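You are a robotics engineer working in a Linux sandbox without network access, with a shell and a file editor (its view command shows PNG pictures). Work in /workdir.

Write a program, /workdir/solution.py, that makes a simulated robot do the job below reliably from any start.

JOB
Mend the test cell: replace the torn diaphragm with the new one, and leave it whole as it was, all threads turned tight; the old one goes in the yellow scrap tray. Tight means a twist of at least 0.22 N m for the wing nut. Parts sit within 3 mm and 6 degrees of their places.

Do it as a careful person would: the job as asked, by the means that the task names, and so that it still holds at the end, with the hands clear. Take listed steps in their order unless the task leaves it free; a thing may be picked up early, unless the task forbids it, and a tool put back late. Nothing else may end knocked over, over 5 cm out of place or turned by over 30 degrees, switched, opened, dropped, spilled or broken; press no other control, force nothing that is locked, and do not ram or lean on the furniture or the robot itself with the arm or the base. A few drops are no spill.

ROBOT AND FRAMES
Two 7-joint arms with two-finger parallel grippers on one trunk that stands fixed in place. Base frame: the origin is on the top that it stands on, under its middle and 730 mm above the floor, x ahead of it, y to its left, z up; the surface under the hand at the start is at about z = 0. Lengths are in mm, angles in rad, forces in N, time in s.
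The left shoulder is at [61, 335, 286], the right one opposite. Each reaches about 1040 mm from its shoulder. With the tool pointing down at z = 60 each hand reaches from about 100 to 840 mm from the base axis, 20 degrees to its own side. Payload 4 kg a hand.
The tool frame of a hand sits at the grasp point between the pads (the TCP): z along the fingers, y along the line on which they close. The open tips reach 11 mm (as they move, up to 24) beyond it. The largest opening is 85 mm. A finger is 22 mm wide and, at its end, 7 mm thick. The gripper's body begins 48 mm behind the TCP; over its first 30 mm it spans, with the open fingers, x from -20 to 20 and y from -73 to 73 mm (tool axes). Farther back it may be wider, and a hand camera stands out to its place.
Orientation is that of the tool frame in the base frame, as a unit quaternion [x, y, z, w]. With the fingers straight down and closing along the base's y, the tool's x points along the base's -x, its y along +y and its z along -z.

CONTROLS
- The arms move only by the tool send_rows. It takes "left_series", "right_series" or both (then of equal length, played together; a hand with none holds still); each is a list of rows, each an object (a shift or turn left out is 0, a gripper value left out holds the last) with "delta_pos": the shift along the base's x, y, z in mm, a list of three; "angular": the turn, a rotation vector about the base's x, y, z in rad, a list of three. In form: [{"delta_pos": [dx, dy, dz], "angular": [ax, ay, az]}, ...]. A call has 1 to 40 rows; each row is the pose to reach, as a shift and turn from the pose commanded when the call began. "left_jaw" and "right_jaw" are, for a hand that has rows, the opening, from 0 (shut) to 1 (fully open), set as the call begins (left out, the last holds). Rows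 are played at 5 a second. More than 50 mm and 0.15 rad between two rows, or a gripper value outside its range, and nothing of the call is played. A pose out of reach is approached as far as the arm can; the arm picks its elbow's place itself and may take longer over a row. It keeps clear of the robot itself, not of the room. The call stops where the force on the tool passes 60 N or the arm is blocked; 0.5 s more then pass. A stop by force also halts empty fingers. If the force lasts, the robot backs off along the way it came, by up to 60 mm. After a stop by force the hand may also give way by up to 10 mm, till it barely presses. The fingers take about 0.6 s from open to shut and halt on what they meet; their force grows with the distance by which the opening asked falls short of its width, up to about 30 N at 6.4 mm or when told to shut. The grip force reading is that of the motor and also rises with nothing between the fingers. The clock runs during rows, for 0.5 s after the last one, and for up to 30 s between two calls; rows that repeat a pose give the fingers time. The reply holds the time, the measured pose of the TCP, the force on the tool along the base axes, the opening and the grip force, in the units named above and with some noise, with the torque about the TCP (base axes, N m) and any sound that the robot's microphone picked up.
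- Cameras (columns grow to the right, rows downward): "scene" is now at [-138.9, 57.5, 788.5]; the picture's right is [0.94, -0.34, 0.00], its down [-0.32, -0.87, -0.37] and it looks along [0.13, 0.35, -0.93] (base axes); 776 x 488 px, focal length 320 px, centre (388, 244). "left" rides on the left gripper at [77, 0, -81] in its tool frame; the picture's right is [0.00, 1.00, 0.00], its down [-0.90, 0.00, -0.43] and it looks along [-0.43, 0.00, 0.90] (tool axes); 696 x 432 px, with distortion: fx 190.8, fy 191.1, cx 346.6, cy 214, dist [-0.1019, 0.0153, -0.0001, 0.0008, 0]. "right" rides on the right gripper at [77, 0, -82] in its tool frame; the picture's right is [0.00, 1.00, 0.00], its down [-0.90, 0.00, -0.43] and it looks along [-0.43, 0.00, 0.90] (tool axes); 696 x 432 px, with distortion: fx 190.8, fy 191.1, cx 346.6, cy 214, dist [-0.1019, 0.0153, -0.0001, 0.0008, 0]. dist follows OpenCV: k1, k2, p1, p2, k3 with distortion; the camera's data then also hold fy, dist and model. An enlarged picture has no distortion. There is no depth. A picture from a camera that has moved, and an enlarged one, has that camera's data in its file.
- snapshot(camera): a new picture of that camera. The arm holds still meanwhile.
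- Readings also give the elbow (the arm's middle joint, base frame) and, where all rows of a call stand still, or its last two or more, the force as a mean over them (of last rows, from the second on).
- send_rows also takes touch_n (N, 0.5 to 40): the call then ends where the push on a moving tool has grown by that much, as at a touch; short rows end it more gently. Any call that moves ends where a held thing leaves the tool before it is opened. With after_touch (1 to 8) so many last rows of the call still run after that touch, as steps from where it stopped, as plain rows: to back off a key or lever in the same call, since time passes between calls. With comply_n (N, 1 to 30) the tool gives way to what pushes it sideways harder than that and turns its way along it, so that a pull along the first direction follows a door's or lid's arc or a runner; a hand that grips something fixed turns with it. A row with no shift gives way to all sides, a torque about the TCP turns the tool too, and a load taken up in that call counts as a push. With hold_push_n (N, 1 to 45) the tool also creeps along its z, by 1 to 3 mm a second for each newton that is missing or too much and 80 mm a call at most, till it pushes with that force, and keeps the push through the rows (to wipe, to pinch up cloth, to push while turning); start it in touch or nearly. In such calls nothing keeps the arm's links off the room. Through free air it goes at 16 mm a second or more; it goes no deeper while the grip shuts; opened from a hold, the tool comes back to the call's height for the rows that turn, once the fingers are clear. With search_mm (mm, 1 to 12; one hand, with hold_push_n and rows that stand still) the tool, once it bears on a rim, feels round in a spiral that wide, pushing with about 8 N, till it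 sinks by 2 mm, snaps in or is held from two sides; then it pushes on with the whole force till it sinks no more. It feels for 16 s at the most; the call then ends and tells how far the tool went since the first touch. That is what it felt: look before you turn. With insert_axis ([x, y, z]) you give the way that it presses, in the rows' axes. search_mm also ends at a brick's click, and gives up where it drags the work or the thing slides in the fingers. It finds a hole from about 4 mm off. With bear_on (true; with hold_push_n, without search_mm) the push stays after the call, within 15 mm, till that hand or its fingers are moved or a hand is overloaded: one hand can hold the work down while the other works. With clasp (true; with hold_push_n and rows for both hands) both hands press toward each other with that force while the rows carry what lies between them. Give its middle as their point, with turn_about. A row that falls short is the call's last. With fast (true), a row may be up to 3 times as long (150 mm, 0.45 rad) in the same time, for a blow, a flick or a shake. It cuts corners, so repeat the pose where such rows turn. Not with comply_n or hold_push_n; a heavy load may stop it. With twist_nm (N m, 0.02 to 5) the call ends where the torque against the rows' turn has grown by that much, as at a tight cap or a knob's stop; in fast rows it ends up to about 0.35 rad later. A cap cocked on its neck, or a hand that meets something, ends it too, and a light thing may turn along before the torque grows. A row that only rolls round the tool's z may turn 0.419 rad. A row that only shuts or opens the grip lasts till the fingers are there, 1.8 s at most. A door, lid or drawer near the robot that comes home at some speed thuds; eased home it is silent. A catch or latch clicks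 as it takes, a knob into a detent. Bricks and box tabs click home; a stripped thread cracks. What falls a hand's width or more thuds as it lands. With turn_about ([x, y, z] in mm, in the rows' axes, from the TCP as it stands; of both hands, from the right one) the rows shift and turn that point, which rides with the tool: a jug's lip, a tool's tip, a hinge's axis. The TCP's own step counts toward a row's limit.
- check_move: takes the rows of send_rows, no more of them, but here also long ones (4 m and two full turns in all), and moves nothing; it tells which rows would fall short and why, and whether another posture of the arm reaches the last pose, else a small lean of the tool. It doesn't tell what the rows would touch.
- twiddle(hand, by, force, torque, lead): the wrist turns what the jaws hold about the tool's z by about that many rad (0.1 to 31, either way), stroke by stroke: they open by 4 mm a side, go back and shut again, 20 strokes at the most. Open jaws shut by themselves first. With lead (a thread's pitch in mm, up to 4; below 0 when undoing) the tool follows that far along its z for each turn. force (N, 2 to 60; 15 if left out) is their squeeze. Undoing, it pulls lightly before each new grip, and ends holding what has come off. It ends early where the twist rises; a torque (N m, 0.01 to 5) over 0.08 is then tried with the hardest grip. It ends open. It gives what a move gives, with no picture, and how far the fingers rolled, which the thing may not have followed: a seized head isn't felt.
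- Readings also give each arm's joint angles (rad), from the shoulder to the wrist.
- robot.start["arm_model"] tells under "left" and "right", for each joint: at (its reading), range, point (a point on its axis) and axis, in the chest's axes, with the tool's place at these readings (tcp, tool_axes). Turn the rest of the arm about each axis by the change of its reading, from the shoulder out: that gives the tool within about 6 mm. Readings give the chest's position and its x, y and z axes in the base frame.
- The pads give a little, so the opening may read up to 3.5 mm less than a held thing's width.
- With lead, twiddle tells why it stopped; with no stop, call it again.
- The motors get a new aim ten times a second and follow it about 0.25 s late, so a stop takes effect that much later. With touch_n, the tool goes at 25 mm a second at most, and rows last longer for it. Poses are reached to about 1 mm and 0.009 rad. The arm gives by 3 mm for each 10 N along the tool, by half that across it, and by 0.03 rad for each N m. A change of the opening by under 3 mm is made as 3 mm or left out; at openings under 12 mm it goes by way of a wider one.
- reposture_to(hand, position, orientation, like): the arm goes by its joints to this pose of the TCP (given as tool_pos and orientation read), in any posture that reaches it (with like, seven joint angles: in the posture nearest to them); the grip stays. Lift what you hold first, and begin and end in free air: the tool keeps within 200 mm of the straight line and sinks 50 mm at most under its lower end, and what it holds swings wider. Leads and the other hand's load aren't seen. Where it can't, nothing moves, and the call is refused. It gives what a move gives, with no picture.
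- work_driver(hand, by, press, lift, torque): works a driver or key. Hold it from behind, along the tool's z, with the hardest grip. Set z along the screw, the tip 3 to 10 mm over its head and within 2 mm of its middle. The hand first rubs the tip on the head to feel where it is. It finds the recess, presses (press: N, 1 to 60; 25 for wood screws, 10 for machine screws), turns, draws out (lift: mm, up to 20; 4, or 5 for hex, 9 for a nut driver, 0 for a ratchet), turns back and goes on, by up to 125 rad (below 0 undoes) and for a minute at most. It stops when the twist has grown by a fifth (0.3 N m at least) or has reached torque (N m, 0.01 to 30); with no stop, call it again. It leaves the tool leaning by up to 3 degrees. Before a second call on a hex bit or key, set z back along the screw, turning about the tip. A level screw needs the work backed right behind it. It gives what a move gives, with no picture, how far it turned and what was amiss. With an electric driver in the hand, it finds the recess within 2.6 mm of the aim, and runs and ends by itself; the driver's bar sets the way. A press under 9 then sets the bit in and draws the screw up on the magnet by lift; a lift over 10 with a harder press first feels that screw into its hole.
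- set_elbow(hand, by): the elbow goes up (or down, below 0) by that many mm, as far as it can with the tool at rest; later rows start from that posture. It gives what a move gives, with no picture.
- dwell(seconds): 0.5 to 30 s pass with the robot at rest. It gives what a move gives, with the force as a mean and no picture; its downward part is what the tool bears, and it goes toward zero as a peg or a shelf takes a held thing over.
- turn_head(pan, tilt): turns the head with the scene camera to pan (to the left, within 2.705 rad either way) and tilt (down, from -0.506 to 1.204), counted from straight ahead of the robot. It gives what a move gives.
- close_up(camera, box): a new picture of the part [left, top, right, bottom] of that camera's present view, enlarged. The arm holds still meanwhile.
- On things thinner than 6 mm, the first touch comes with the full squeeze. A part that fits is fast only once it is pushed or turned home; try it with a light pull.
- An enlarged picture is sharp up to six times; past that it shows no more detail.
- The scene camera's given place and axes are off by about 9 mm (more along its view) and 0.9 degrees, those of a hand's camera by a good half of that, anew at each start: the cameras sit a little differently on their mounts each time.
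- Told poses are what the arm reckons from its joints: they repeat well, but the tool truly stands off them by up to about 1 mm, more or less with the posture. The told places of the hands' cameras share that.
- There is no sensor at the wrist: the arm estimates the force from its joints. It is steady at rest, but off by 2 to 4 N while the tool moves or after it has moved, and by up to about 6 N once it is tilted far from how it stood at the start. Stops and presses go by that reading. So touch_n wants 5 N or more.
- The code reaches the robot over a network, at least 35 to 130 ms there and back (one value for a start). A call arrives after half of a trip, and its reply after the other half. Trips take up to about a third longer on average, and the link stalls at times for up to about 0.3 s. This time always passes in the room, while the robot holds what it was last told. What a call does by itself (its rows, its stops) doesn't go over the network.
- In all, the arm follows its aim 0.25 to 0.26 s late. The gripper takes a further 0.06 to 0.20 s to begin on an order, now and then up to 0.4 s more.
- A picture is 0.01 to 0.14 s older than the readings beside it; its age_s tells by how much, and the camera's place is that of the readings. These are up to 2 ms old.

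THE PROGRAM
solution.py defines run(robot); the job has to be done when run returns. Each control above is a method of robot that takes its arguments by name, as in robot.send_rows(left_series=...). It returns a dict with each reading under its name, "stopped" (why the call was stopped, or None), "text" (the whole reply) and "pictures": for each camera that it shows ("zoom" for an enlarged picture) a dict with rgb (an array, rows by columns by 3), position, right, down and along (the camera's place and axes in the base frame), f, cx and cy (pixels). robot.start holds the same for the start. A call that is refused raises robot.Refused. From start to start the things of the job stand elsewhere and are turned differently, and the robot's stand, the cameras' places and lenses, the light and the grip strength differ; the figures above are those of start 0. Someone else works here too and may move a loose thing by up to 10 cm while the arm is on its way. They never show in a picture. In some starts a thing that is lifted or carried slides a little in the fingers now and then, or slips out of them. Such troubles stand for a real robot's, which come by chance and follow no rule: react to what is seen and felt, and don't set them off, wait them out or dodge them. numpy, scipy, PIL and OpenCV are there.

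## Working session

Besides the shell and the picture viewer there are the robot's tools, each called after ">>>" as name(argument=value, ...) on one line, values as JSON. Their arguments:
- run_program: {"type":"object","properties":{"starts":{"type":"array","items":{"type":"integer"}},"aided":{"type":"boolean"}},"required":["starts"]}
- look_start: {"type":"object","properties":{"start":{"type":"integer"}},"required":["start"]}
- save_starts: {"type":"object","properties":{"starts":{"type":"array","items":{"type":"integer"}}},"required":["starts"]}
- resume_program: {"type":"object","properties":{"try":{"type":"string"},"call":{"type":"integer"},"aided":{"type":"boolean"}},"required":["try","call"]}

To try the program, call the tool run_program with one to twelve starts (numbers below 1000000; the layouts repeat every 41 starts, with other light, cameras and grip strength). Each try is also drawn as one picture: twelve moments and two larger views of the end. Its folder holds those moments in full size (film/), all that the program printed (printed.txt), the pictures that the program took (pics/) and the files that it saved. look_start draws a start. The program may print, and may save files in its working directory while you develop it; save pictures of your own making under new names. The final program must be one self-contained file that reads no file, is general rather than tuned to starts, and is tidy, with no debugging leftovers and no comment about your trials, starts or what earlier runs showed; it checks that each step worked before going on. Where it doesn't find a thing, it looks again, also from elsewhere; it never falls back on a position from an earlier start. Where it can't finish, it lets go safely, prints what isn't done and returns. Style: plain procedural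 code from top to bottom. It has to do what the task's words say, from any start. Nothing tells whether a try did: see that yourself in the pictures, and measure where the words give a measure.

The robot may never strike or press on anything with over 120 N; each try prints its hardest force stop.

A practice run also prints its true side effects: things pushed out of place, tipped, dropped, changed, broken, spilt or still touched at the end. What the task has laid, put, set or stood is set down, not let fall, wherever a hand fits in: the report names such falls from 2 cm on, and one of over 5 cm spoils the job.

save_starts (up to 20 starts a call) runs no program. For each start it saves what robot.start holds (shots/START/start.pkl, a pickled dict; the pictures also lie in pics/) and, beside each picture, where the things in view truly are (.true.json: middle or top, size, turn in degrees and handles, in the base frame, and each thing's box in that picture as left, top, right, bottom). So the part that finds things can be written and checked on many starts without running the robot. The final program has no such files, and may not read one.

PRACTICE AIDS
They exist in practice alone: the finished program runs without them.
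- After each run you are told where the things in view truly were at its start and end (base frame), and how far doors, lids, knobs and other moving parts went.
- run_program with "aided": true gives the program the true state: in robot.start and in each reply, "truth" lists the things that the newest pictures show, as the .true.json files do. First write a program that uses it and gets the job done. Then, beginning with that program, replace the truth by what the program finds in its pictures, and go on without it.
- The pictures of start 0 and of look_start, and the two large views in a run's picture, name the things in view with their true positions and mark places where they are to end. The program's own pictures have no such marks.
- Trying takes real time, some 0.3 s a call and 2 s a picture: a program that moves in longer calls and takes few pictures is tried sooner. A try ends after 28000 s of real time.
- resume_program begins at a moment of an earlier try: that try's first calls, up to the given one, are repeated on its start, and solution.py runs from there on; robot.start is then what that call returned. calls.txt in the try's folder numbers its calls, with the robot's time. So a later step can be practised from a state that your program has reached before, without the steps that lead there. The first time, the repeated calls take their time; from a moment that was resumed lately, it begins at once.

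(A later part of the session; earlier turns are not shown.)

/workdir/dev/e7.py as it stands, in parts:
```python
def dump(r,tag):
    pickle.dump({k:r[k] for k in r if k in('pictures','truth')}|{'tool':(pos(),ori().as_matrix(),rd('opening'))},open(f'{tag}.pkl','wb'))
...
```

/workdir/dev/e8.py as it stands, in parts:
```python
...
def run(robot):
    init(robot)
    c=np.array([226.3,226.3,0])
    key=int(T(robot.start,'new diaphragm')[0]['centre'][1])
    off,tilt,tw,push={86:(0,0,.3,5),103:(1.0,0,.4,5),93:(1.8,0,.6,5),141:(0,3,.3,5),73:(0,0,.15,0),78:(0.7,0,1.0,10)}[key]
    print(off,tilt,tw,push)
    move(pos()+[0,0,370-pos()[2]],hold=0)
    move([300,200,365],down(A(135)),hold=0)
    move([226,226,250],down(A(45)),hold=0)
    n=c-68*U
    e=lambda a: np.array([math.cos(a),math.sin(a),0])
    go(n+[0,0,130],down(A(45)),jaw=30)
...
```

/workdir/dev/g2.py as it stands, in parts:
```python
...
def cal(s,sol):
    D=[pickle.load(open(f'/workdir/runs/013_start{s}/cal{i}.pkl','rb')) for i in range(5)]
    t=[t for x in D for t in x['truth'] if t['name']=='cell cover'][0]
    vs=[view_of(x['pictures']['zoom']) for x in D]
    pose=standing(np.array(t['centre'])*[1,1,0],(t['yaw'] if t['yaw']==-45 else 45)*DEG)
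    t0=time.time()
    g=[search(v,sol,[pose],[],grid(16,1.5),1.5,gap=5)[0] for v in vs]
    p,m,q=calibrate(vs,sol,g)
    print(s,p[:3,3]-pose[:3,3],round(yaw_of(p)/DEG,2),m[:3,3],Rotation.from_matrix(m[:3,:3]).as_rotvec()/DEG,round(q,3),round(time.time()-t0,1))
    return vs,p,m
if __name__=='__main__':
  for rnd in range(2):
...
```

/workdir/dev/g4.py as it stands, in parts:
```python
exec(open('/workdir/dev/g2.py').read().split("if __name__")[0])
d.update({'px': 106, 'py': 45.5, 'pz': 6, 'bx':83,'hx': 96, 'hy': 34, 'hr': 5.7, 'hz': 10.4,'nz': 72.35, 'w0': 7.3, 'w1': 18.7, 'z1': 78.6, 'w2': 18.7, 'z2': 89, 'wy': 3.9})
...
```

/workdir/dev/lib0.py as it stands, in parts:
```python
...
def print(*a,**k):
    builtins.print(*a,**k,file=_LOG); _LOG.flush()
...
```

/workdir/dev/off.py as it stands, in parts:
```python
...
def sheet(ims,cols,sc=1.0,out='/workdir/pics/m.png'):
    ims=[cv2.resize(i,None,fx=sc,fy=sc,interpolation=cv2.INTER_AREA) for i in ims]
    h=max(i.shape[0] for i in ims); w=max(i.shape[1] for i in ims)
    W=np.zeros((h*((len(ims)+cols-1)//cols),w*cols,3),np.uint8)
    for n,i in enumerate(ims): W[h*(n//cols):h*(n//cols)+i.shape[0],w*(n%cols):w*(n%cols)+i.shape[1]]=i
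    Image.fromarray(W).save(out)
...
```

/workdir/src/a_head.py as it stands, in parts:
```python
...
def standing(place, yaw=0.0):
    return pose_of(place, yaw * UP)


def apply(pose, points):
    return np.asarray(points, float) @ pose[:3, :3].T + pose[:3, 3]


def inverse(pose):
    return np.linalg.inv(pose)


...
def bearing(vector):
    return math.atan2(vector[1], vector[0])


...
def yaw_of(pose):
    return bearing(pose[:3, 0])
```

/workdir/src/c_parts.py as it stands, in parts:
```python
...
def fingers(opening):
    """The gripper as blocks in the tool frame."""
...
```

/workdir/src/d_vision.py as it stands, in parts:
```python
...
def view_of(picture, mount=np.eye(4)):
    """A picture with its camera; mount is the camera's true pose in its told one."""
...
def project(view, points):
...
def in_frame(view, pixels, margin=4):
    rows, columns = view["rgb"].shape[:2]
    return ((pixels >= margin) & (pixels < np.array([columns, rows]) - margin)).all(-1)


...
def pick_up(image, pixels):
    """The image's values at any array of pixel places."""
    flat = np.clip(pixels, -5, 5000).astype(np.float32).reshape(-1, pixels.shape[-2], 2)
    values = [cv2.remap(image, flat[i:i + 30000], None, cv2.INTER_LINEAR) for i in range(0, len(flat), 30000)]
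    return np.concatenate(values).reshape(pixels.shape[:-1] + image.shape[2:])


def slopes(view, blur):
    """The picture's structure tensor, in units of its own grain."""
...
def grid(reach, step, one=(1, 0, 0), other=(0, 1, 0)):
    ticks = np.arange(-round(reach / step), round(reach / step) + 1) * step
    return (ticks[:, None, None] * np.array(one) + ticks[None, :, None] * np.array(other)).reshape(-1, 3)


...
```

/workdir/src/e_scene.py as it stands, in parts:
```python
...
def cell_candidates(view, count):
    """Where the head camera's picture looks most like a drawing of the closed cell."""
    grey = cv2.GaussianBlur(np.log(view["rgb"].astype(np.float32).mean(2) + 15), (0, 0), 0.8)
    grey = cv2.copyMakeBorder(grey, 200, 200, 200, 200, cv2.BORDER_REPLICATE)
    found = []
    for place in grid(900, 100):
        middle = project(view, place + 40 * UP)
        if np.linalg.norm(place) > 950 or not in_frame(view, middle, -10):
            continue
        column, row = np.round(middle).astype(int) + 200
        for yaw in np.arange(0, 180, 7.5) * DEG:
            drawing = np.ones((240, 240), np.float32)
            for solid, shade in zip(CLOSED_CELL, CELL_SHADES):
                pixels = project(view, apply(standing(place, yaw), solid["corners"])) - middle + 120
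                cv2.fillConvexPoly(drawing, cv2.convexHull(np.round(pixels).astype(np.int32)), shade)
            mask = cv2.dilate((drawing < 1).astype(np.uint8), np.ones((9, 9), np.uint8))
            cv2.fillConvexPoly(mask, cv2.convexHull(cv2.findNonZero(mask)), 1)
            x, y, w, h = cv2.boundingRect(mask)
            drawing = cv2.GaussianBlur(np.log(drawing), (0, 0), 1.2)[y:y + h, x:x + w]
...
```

```bash
cd /workdir; python3 - <<'EOF'
s=open('src/e_scene.py').read()
s=s.replace('grid(900, 100)','grid(900, 120)').replace('np.arange(0, 180, 7.5)','np.arange(0, 180, 9)')
s+='''def disc(radius):
    return cv2.getStructuringElement(cv2.MORPH_ELLIPSE, (2 * round(radius / MAP_STEP) + 1,) * 2)


def on_map(places, points):
    return (np.asarray(points)[..., 1::-1] - places[0, 0, 1::-1]) / MAP_STEP


def footprint(places, solid, pose):
    mask = np.zeros(places.shape[:2], np.uint8)
    corners = np.round(on_map(places, apply(pose, solid["corners"]))).astype(np.int32)
    return cv2.fillConvexPoly(mask, cv2.convexHull(corners), 1)


def colours_on_map(view, places, height):
    """The view laid onto a level plane, as logarithms of its colours, and what of the plane it shows."""
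    points = places + height * UP
    pixels = project(view, points)
    local = apply(inverse(view["pose"]), points)
    shown = in_frame(view, pixels) & (np.hypot(local[..., 0], local[..., 1]) < 2.2 * local[..., 2])
    smooth = cv2.GaussianBlur(np.log(view["rgb"].astype(np.float32) + 15), (0, 0), 0.8)
    return pick_up(smooth, pixels), shown


def bare_bench(view, places, cell):
    """The smooth, bench-coloured ground that reaches up to the cell, and its colour."""
    colours, shown = colours_on_map(view, places, 0)
    tensor = pick_up(slopes(view, 1), project(view, places))
    smooth = shown & (tensor[..., 0] + tensor[..., 2] < 22)
    plate = footprint(places, PLATE, cell)
    beside = (cv2.dilate(plate, disc(45)) > cv2.dilate(plate, disc(20))) & smooth
    if beside.sum() < 200:
        return np.zeros_like(plate)
    tint = colours - np.median(colours[beside], 0)
    smooth &= (np.ptp(tint, axis=2) < 0.3) & (np.abs(tint.mean(2)) < 0.75)
    smooth = cv2.morphologyEx(smooth.astype(np.uint8), cv2.MORPH_OPEN, disc(9))
    labels = cv2.connectedComponents(smooth, connectivity=4)[1]
    names, counts = np.unique(labels[beside & (smooth > 0)], return_counts=True)
    return np.isin(labels, names[counts > 120]).astype(np.uint8)


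def patches(view, places, height, test, sizes):
    """The poses of the patches of one colour on a level plane that have about these two sizes."""
    colours, shown = colours_on_map(view, places, height)
    tint = colours - np.median(colours[shown] - colours[shown][:, 1:2], 0)
    mask = cv2.morphologyEx((shown & test(*np.moveaxis(tint, 2, 0))).astype(np.uint8), cv2.MORPH_CLOSE, disc(4))
    found = []
    for contour in cv2.findContours(mask, cv2.RETR_EXTERNAL, cv2.CHAIN_APPROX_SIMPLE)[0]:
        corners = cv2.boxPoints(cv2.minAreaRect(contour))[:, ::-1] * MAP_STEP + places[0, 0, :2]
        sides = sorted((corners[1] - corners[0], corners[2] - corners[1]), key=np.linalg.norm, reverse=True)
        misfit = np.abs(np.linalg.norm(sides, axis=1) + MAP_STEP - sizes).max()
        if misfit < 0.15 * sizes[0] + 4:
            found.append((misfit, standing((*corners.mean(0), 0), bearing(sides[0]))))
    return sorted(found, key=lambda pair: pair[0])


def is_red(red, green, blue):
    return (red - green > 0.55) & (green - blue < 0.35)


def is_yellow(red, green, blue):
    return (green - blue > 0.42) & (red - green > 0.05) & (red - green < 0.55)


'''
s='MAP_STEP = 2.0\n\n\n'+s
open('src/e_scene.py','w').write(s)
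EOF
cat > dev/g9.py <<'EOF'
exec(open('/workdir/dev/g2.py').read().split("if __name__")[0])
ims=[]
for s in (2,3,4,7,10,11,12,15,16,17,35,39):
    vs,p,m=cal(s,CLOSED_CELL)
    D=[pickle.load(open(f'/workdir/runs/013_start{s}/over{i}.pkl','rb')) for i in range(2)]
    vs=[view_of(x['pictures']['right'],m) for x in D]
    places=(p[:3,3]+grid(420,MAP_STEP)).reshape(421,421,3)
    free=np.maximum.reduce([bare_bench(v,places,p) for v in vs])
    tr={t['name']:t for x in D for t in x['truth']}
    for v in vs:
        print('   ',[(round(float(f),1),np.round(q[:2,3]-tr['scrap tray']['centre'][:2],1).tolist(),round(yaw_of(q)/DEG)) for f,q in patches(v,places,24,is_yellow,(130,110))],
          [(round(float(f),1),np.round(q[:2,3]-tr['new diaphragm']['centre'][:2],1).tolist()) for f,q in patches(v,places,3,is_red,(55,55))])
    c,sh=colours_on_map(vs[1],places,0); c0,sh0=colours_on_map(vs[0],places,0)
    im=np.where(sh[...,None],np.exp(c)-15,np.exp(c0)-15).clip(0,255)
    im[free>0]=im[free>0]*.6+[0,90,0]
    ims.append(np.ascontiguousarray(im.astype(np.uint8)[::-1,::-1]))
sheet(ims,4,1.1)
EOF
python3 dev/g9.py | cut -c1-130
```

```text
2 [ 0.66 -0.34  0.  ] 44.9 [0.68 1.34 1.71] [ 0.6  -0.08 -0.1 ] 0.365 2.5
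    [(2.1, [1.7, -1.3], 45)] [(7.0, [0.7, -0.3])]
    [] [(7.0, [0.7, -0.3])]
3 [ 0.36 -0.39  0.  ] 45.07 [-6.92  1.97 -0.88] [-0.28 -0.36 -0.25] 0.356 2.4
    [(3.5, [1.4, 0.6], 45)] [(3.5, [0.4, 0.6])]
    [] [(3.5, [0.4, 0.6])]
4 [-1.18 -0.2   0.  ] 45.05 [-0.76  2.68 10.73] [0.26 0.15 0.11] 0.311 2.3
    [(2.1, [-0.7, 0.3], 45)] [(5.0, [-0.2, 0.8])]
    [] [(5.0, [-0.2, 0.8])]
7 [-0.35 -0.22  0.  ] -44.98 [-3.46  2.28  2.98] [-0.19 -0.45  0.49] 0.415 2.5
    [(17.7, [2.7, -3.2], 135)] [(3.5, [-0.3, -0.2])]
    [(9.2, [1.7, -2.2], 135)] [(3.0, [0.7, -0.2])]
10 [-0.49  0.35  0.  ] 45.12 [-3.5   2.45  9.59] [-0.58 -0.37 -0.08] 0.301 2.5
    [(2.1, [0.0, -0.1], 45)] [(3.5, [0.5, 1.4])]
    [(19.1, [-12.5, -12.6], 135)] [(3.0, [0.5, 0.4])]
11 [1.2  0.59 0.  ] 44.89 [-6.25 -3.93  7.33] [ 0.14  0.07 -0.19] 0.367 2.5
    [(3.5, [2.2, 0.6], 45)] [(7.0, [2.2, 2.6])]
    [] [(5.0, [1.2, 1.6])]
12 [-0.59  0.61  0.  ] 44.93 [-7.68 -1.58  1.23] [ 0.31 -0.35  0.06] 0.35 2.5
    [(3.5, [0.4, 0.6], 45)] [(5.0, [0.4, 0.6])]
    [] [(5.0, [-0.6, -0.4])]
15 [0.76 0.05 0.  ] 44.99 [ 4.09 -1.49 -0.91] [ 0.85 -0.73  0.2 ] 0.36 2.7
    [(2.1, [1.3, -0.5], 45)] [(7.0, [1.8, 0.0])]
    [] [(5.0, [0.8, 0.0])]
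16 [-0.16  0.1   0.  ] -44.79 [ -3.89  -1.47 -10.58] [ 0.3  -0.07 -0.48] 0.398 2.6
    [(17.7, [3.3, -4.4], 135)] [(4.9, [0.3, -0.4])]
    [(9.2, [1.3, -2.4], 135)] [(3.0, [0.8, -0.9])]
17 [-0.23  0.54  0.  ] 44.93 [ 5.54  4.84 12.88] [ 0.37 -0.08 -0.05] 0.346 2.6
    [(3.5, [-0.2, -0.5], 45)] [(5.0, [-0.2, 0.5])]
    [] [(5.0, [-0.2, 0.5])]
35 [-0.02 -0.14  0.  ] 45.06 [ 3.73 -6.13  6.2 ] [ 0.12 -0.39  0.42] 0.353 2.6
    [(2.1, [0.5, 0.4], 45)] [(5.0, [1.0, 0.9])]
    [] [(4.9, [0.5, 0.4])]
39 [ 0.4  -0.15  0.  ] -44.91 [  0.99  -3.97 -11.86] [-0.18  0.27  0.16] 0.39 3.3
    [(17.7, [3.9, -4.7], 135)] [(5.0, [1.4, -1.2])]
    [(10.6, [1.9, -1.7], 135)] [(3.5, [0.4, -1.2])]
```

View /workdir/pics/m.png

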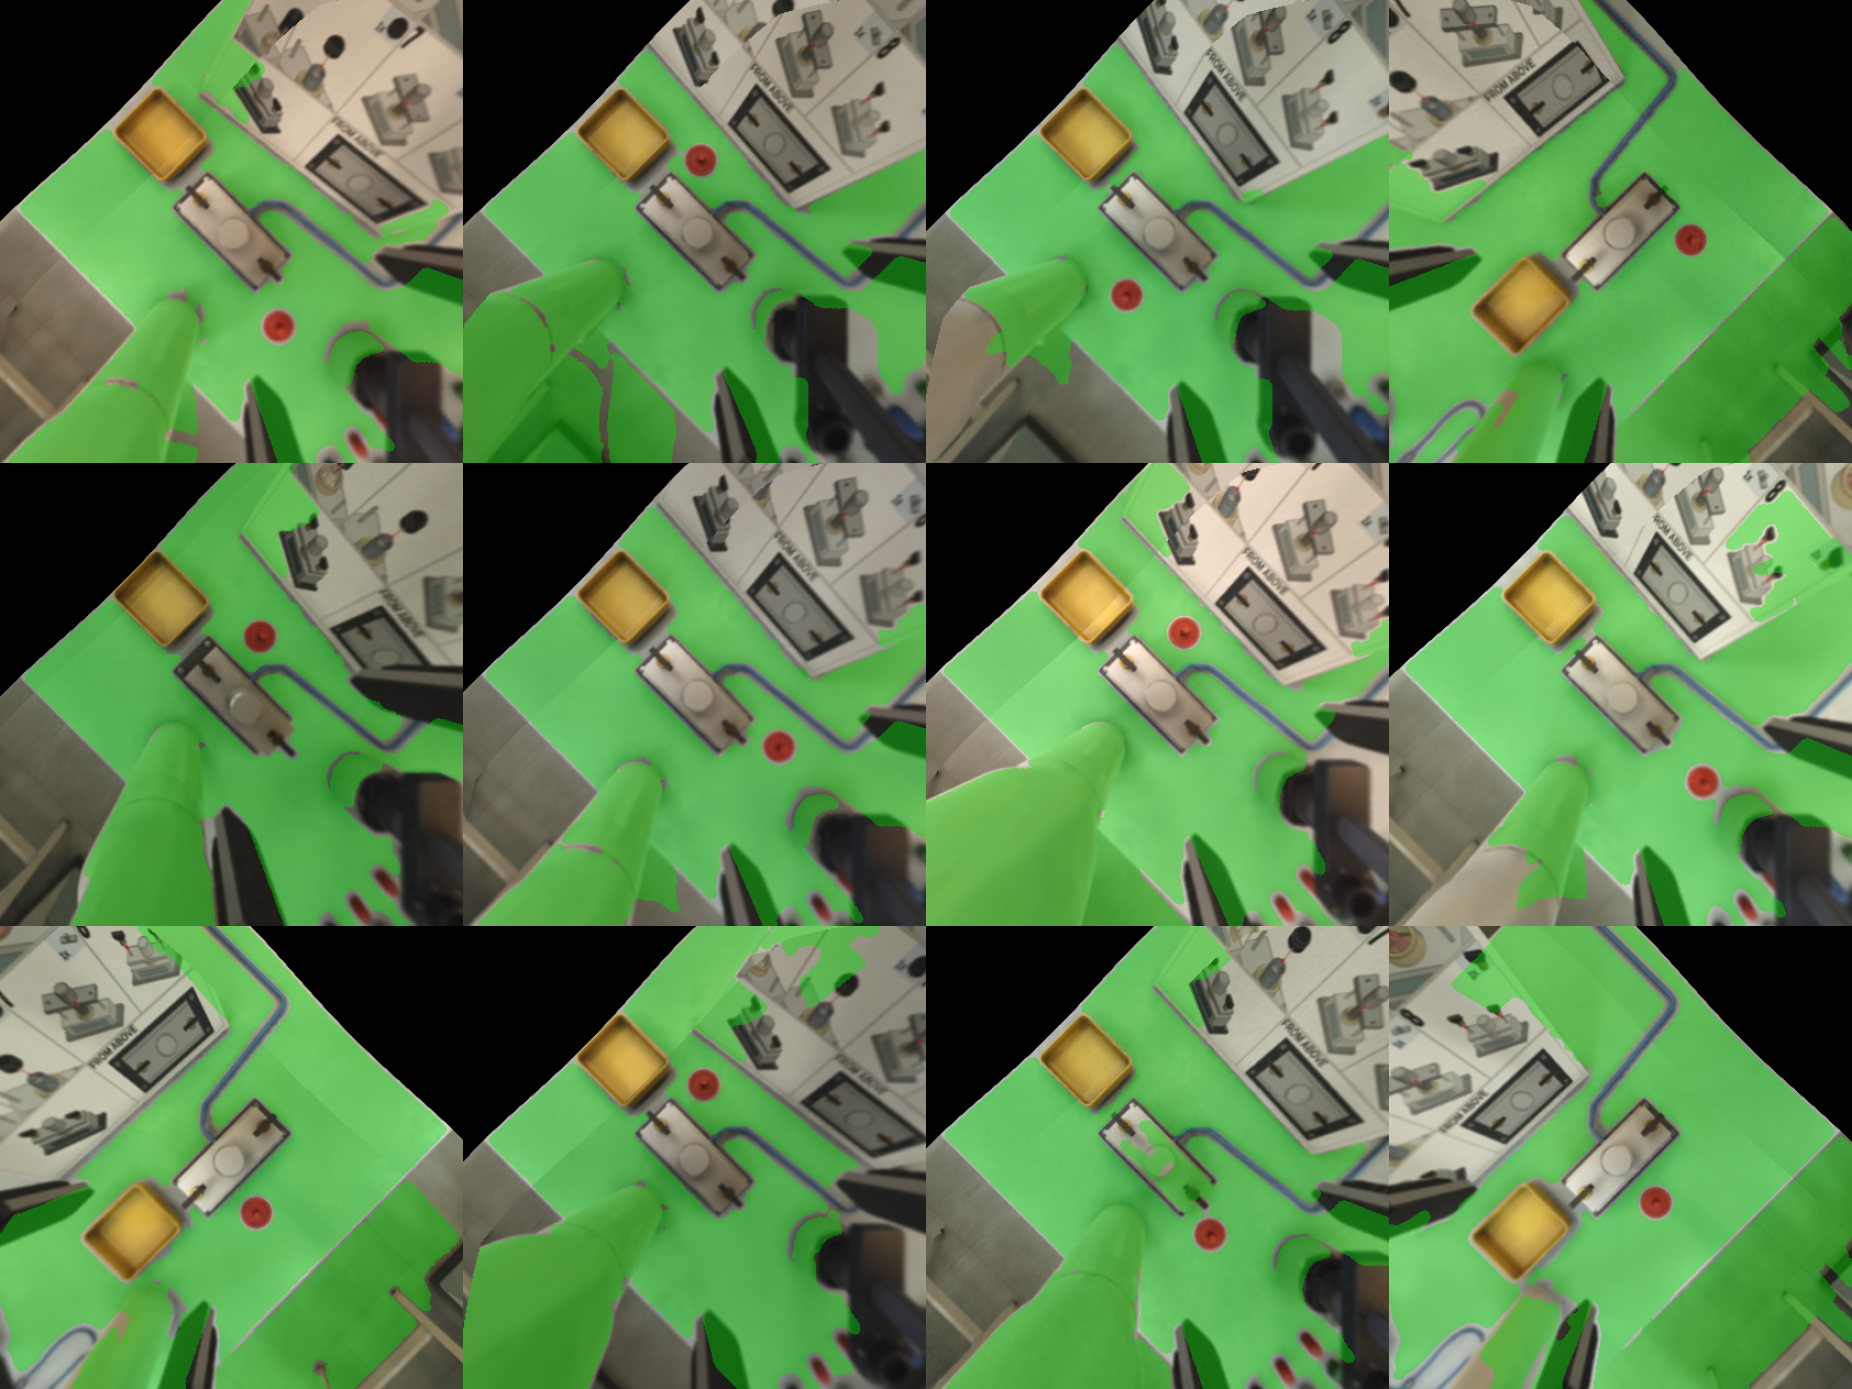

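```bash
cd /workdir; python3 - <<'EOF'
s=open('src/e_scene.py').read()
a=s.index('def bare_bench'); b=s.index('def patches')
s=s[:a]+'''def past_the_robot(view, places, columns):
    """Which places the view shows with neither its own gripper nor one of the robot's columns in the way."""
    eye = view["pose"][:3, 3]
    rays = (places - eye)[..., :2]
    shown = np.ones(places.shape[:2], bool)
    for foot, radius in columns:
        share = np.clip(rays @ (foot - eye)[:2] / np.maximum((rays ** 2).sum(2), 1), 0, 1)
        shown &= np.linalg.norm(eye[:2] + share[..., None] * rays - foot[:2], axis=2) > radius + 6
    solids, tool = view["fingers"][0]
    start, ends = apply(inverse(tool), eye), apply(inverse(tool), places)
    for x in (15, -15):
        passing = start + (ends - start) * (start[0] - x) / np.maximum(start[0] - ends[..., :1], 1e-3)
        shown &= (passing[..., 2] > 22) | ((np.abs(passing[..., 1]) < 30) & (passing[..., 2] > -35)) | (np.abs(passing[..., 1]) > 90)
    return shown


def bare_bench(view, places, cell, columns):
    """One where the view shows smooth, bench-coloured ground that reaches up to the cell, else minus one or nought."""
    colours, shown = colours_on_map(view, places, 0)
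    shown &= past_the_robot(view, places, columns)
    tensor = pick_up(slopes(view, 1), project(view, places))
    smooth = shown & (tensor[..., 0] + tensor[..., 2] < THR)
    plate = footprint(places, PLATE, cell)
    beside = (cv2.dilate(plate, disc(60)) > cv2.dilate(plate, disc(20))) & smooth
    if beside.sum() < 200:
        return np.zeros(plate.shape)
    tint = colours - np.median(colours[beside], 0)
    smooth &= (np.ptp(tint, axis=2) < 0.3) & (np.abs(tint.mean(2)) < 0.75)
    smooth = cv2.morphologyEx(smooth.astype(np.uint8), cv2.MORPH_OPEN, disc(10))
    labels = cv2.connectedComponents(smooth, connectivity=4)[1]
    names, counts = np.unique(labels[beside & (smooth > 0)], return_counts=True)
    return shown * (2.0 * np.isin(labels, names[counts > 120]) - 1)


'''+s[b:]
open('src/e_scene.py','w').write(s)
EOF
cat > dev/g9.py <<'EOF'
exec(open('/workdir/dev/g2.py').read().split("if __name__")[0])
THR=float(sys.argv[1])
ims=[]
cols=[(np.array([60,330,0.]),50),(np.array([60,-330,0.]),50),(np.zeros(3),62)]
C={}
if os.path.exists('/tmp/cal.pkl'): C=pickle.load(open('/tmp/cal.pkl','rb'))
for s in (2,3,4,7,10,11,12,15,16,17,35,39):
    if s not in C: C[s]=cal(s,CLOSED_CELL)[1:]
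    p,m=C[s]
    D=[pickle.load(open(f'/workdir/runs/013_start{s}/over{i}.pkl','rb')) for i in range(2)]
    vs=[view_of(x['pictures']['right'],m) for x in D]
    for v,x in zip(vs,D):
        T=np.eye(4); T[:3,3],T[:3,:3]=x['tool'][:2]; v['fingers']=[(fingers(85),T)]
    places=(p[:3,3]+grid(420,MAP_STEP)).reshape(421,421,3)
    vote=sum(bare_bench(v,places,p,cols) for v in vs)
    c,sh=colours_on_map(vs[1],places,0); c0,sh0=colours_on_map(vs[0],places,0)
    im=np.where(sh[...,None],np.exp(c)-15,np.exp(c0)-15).clip(0,255)
    im[vote>0]=im[vote>0]*.6+[0,90,0]
    im[vote==0]=im[vote==0]*.6+[0,0,90]
    ims.append(np.ascontiguousarray(im.astype(np.uint8)[::-1,::-1]))
pickle.dump(C,open('/tmp/cal.pkl','wb'))
sheet(ims,4,1.0)
EOF
python3 dev/g9.py 8 >/dev/null
```

```text
(no output)
```

View /workdir/pics/m.png

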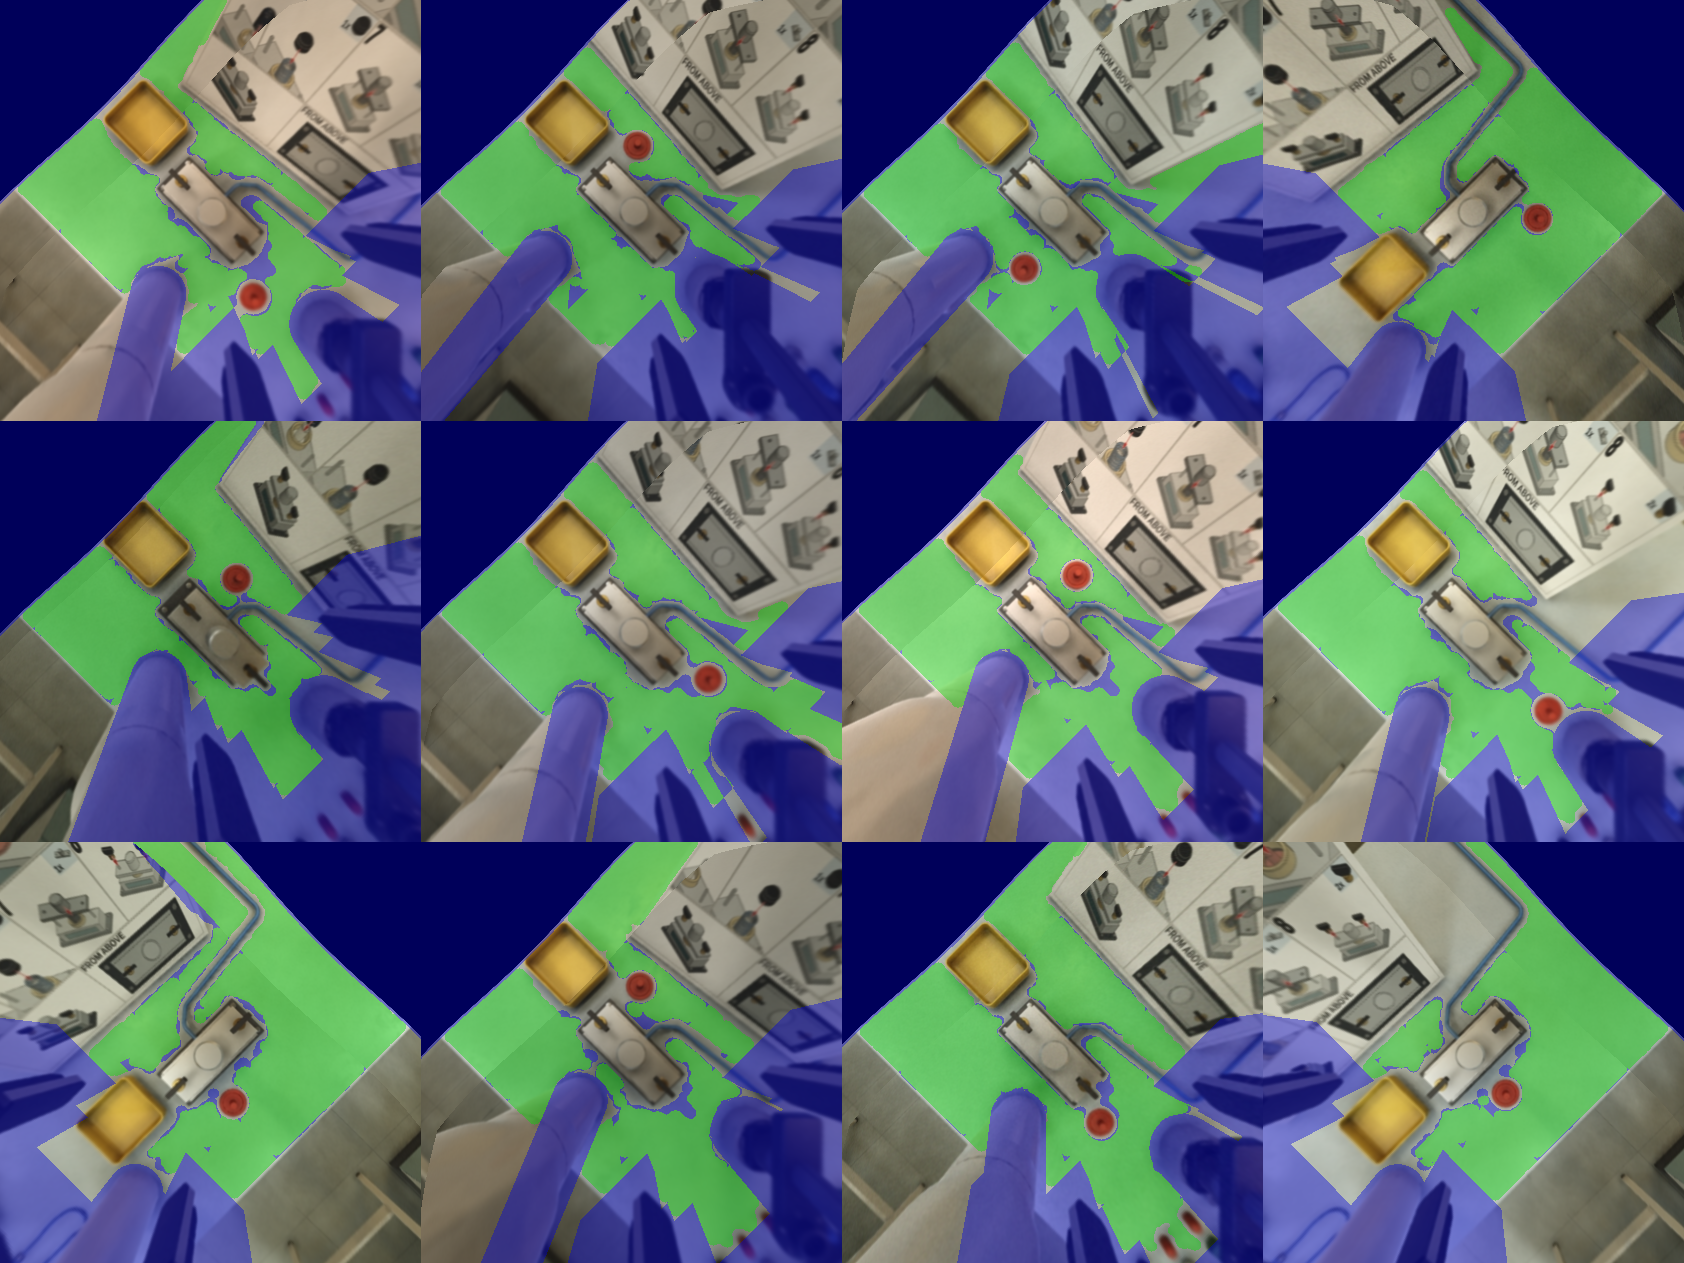

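```bash
cd /workdir; ls; ls src dev; wc -l src/*; cat src/a_head.py src/b_shapes.py src/c_parts.py
```

```text
dev
pics
runs
shots
solution.py
src
start0
tab.py
dev:
e1.py
e2.py
e3.py
e4.py
e5.py
e6.py
e7.py
e8.py
e9.py
g1.py
g2.py
g3.py
g4.py
g5.py
g6.py
g7.py
g8.py
g9.py
lib0.py
mk.sh
mont.py
off.py
sumchk.py
vis0.py

src:
a_head.py
b_shapes.py
c_parts.py
d_vision.py
e_scene.py
   75 src/a_head.py
   93 src/b_shapes.py
   47 src/c_parts.py
  182 src/d_vision.py
  121 src/e_scene.py
  518 total
"""Replace the torn diaphragm of the test cell.

One arm does the job while the other stands aside.  Every part is found by
fitting its outline to pictures of the hand camera, on the bench, in the cell
and in the fingers.  Lengths are in mm and angles in rad; a pose is a 4 x 4
matrix in the base frame, and a part's own origin is the middle of its foot.
"""
import itertools
import math

import cv2
import numpy as np
from scipy.optimize import least_squares
from scipy.spatial import ConvexHull
from scipy.spatial.transform import Rotation

UP = np.array([0.0, 0.0, 1.0])
TURN = 2 * math.pi
DEG = math.pi / 180


# ---------------------------------------------------------------- geometry

def pose_of(place=(0, 0, 0), turn=(0, 0, 0)):
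    pose = np.eye(4)
    pose[:3, :3] = Rotation.from_rotvec(turn).as_matrix()
    pose[:3, 3] = place
    return pose


def standing(place, yaw=0.0):
    return pose_of(place, yaw * UP)


def apply(pose, points):
    return np.asarray(points, float) @ pose[:3, :3].T + pose[:3, 3]


def inverse(pose):
    return np.linalg.inv(pose)


def shifted(pose, shift):
    return pose_of(shift) @ pose


def heading(angle):
    return np.array([math.cos(angle), math.sin(angle), 0.0])


def bearing(vector):
    return math.atan2(vector[1], vector[0])


def wrap(angle, period=TURN):
    return (angle + period / 2) % period - period / 2


def unit(vectors):
    return vectors / np.maximum(np.linalg.norm(vectors, axis=-1, keepdims=True), 1e-9)


def apart(a, b):
    """The level distance between two places."""
    return math.hypot(a[0] - b[0], a[1] - b[1])


def tilt_of(pose):
    return math.acos(min(1.0, max(-1.0, pose[2, 2])))


def yaw_of(pose):
    return bearing(pose[:3, 0])


# ------------------------------------------------------------------ shapes

def hoops(profile):
    return np.array([r * heading(i * TURN / 16) + z * UP for r, z in profile for i in range(16)])


def lathe(profile, x=0.0):
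    """A turned solid from its (radius, height) outline, counter-clockwise."""
    profile = np.array(profile, float)
    section = np.zeros((500, 200), np.uint8)
    cv2.fillPoly(section, [np.round(profile * 5).astype(np.int32)], 1)
    section = cv2.erode(section, np.ones((3, 3), np.uint8), borderValue=1)
    return {"kind": "lathe", "profile": profile, "at": np.array([x, 0.0, 0.0]), "section": section,
            "corners": hoops(profile) + (x, 0, 0)}


def prism(one_face, other_face):
    faces = np.array([one_face, other_face], float)
    corners = faces.reshape(-1, 3)
    return {"kind": "prism", "faces": faces, "planes": ConvexHull(corners).equations, "corners": corners}


def block(x0, x1, y0, y1, z0, z1):
    corners = [(x0, y0), (x1, y0), (x1, y1), (x0, y1)]
    return prism([(x, y, z0) for x, y in corners], [(x, y, z1) for x, y in corners])


def coil(radius, wire, turns, heights):
    """A wound wire whose middle has these heights after these turns."""
    return {"kind": "coil", "radius": radius, "wire": wire, "turns": turns, "heights": heights,
            "corners": hoops([(radius + wire, heights[0] - wire), (radius + wire, heights[-1] + wire)])}


def inside(solid, points):
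    if solid["kind"] == "prism":
        return (points @ solid["planes"][:, :3].T + solid["planes"][:, 3]).max(-1) < -0.15
    if solid["kind"] == "lathe":
        local = points - solid["at"]
        r = np.clip(np.hypot(local[..., 0], local[..., 1]) * 5 + 0.5, 0, 199).astype(int)
        z = np.clip(local[..., 2] * 5 + 0.5, 0, 499).astype(int)
        return (solid["section"][z, r] > 0) & (local[..., 2] > 0.2)
    laps = np.arctan2(points[..., 1:2], points[..., :1]) / TURN % 1 + np.arange(solid["turns"][-1])
    above = np.abs(points[..., 2:] - np.interp(laps, solid["turns"], solid["heights"])).min(-1)
    return np.hypot(np.hypot(points[..., 0], points[..., 1]) - solid["radius"], above) < solid["wire"] - 0.25


def along_line(a, b, gap):
    count = int(np.linalg.norm(b - a) / gap)
    share = (np.arange(count)[:, None] + 0.5) / max(count, 1)
    return a + share * (b - a), np.tile(unit(b - a), (count, 1))


def outline(solid, eye, gap):
    """Points and directions along the edges and contours that an eye may see."""
    lines = []
    if solid["kind"] == "prism":
        one, other = solid["faces"]
        for i in range(len(one)):
            for a, b in ((one[i - 1], one[i]), (other[i - 1], other[i]), (one[i], other[i])):
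                lines.append(along_line(a, b, gap))
    elif solid["kind"] == "lathe":
        sight = eye - solid["at"]
        for (r0, z0), (r, z) in zip(np.roll(solid["profile"], 1, 0), solid["profile"]):
            angles = np.linspace(0, TURN, int(TURN * r / gap), endpoint=False)
            out = np.stack([np.cos(angles), np.sin(angles), 0 * angles], 1)
            lines.append((solid["at"] + r * out + z * UP, np.cross(UP, out)))
            if r == r0 and z > z0 and math.hypot(*sight[:2]) > r > 0:
                for side in (-1, 1):
                    rim = heading(bearing(sight) + side * math.acos(r / math.hypot(*sight[:2])))
                    lines.append(along_line(solid["at"] + r * rim + z0 * UP, solid["at"] + r * rim + z * UP, gap))
    else:
        laps = np.linspace(0, solid["turns"][-1], int(solid["turns"][-1] * TURN * solid["radius"] / gap))
        core = np.stack([solid["radius"] * np.cos(TURN * laps), solid["radius"] * np.sin(TURN * laps),
                         np.interp(laps, solid["turns"], solid["heights"])], 1)
        run = unit(np.gradient(core, axis=0))
        out = unit(np.cross(run, eye - core)) * solid["wire"]
        lines += [(core + out, run), (core - out, run)]
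    return np.concatenate([line[0] for line in lines]), np.concatenate([line[1] for line in lines])


def hidden(points, eye, bodies):
    """Which points lie behind or in one of the bodies, given as (solids, pose)."""
    steps = 0.7 * 1.11 ** np.arange(50) + 0.35 * np.arange(50)
    rays = points[:, None] + unit(eye - points)[:, None] * steps[:, None]
    rays = np.where((steps < np.linalg.norm(eye - points, axis=1)[:, None])[..., None], rays, eye)
    covered = np.zeros(len(points), bool)
    for solids, pose in bodies:
        local = apply(inverse(pose), rays)
        for solid in solids:
            covered[~covered] = inside(solid, local[~covered]).any(1)
    return covered


# ------------------------------------------------------------------- parts

STUD_X = 68.1
PITCH = 1.25
HEXAGON = [5.5 * heading(i * TURN / 6) for i in range(6)]
WING = [(7.1, 11.3), (18.75, 17.5), (18.75, 28), (-18.75, 28), (-18.75, 17.5), (-7.1, 11.3)]

PLATE = block(-105.8, 105.8, -45.4, 45.4, 0, 5.4)
BODY = block(-83.1, 83.1, -36.1, 36.1, 5.4, 41.9)
BOLTS = [prism([p + (x, y, 5.4) for p in HEXAGON], [p + (x, y, 10.8) for p in HEXAGON])
         for x in (-96, 96) for y in (-33.8, 33.8)]
STUDS = [lathe([(0, 42), (4, 42), (4, 68), (3, 69), (0, 69)], x) for x in (-STUD_X, STUD_X)]
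COVER = [block(-83, 83, -29, 29, 0, 8), lathe([(0, 8), (22, 8), (22, 35), (19, 38), (0, 38)])]
NUT = [lathe([(0, 0), (9.45, 0), (9.45, 10.3), (8.45, 11.3), (0, 11.3)]),
       prism([(x, -3.75, z) for x, z in WING], [(x, 3.75, z) for x, z in WING])]
CAP = [lathe([(0, 0), (11, 0), (11, 5), (16, 5), (16, 13), (13, 16), (0, 16)])]
SPRING = [coil(14.1, 1.7, [0, 0.65, 5.35, 6], [1.9, 1.9, 28.3, 28.3])]
PISTON = [lathe([(7.5, 0), (19, 0), (19, 6), (11, 6), (11, 26.2), (10.2, 27), (8.3, 27), (7.5, 26.2)])]
RING = [lathe([(21, 0), (28, 0), (28, 13), (27, 14), (22, 14), (21, 13)])]
DIAPHRAGM = [lathe([(0, 0), (27.5, 0), (27.5, 3), (20.9, 3), (19.4, 3), (7, 3), (7, 17.5), (5.5, 19), (0, 19)])]
TRAY = [block(-65, 65, -55, 55, 0, 28)]


def moved(solid, x, z):
    if solid["kind"] == "prism":
        return prism(*(solid["faces"] + (x, 0, z)))
    return lathe(solid["profile"] + (0, z), x)


CLOSED_CELL = ([PLATE] + BOLTS + [BODY] + [moved(solid, 0, 53) for solid in COVER]
               + [moved(solid, x, 61) for x in (-STUD_X, STUD_X) for solid in NUT])
CELL_SHADES = [0.25] + [1.0] * 4 + [0.75, 1.0, 1.0] + [0.6, 0.18] * 2


def tip_of(opening):
    """How far the finger tips reach beyond the TCP."""
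    return float(np.interp(opening, [0, 20, 40, 56, 72, 85], [24, 24, 22.6, 19.9, 16, 11]))


def fingers(opening):
    """The gripper as blocks in the tool frame."""
    tip, pad = tip_of(opening), opening / 2
    return [block(-x, x, side * (pad + inner), side * (pad + outer), tip - back, tip - front)
            for side in (-1, 1)
            for x, inner, outer, back, front in ((11.5, -0.3, 8, 38, -0.5), (8, 6, 16, 50, 6), (14, 6, 26, 75, 36))]
```

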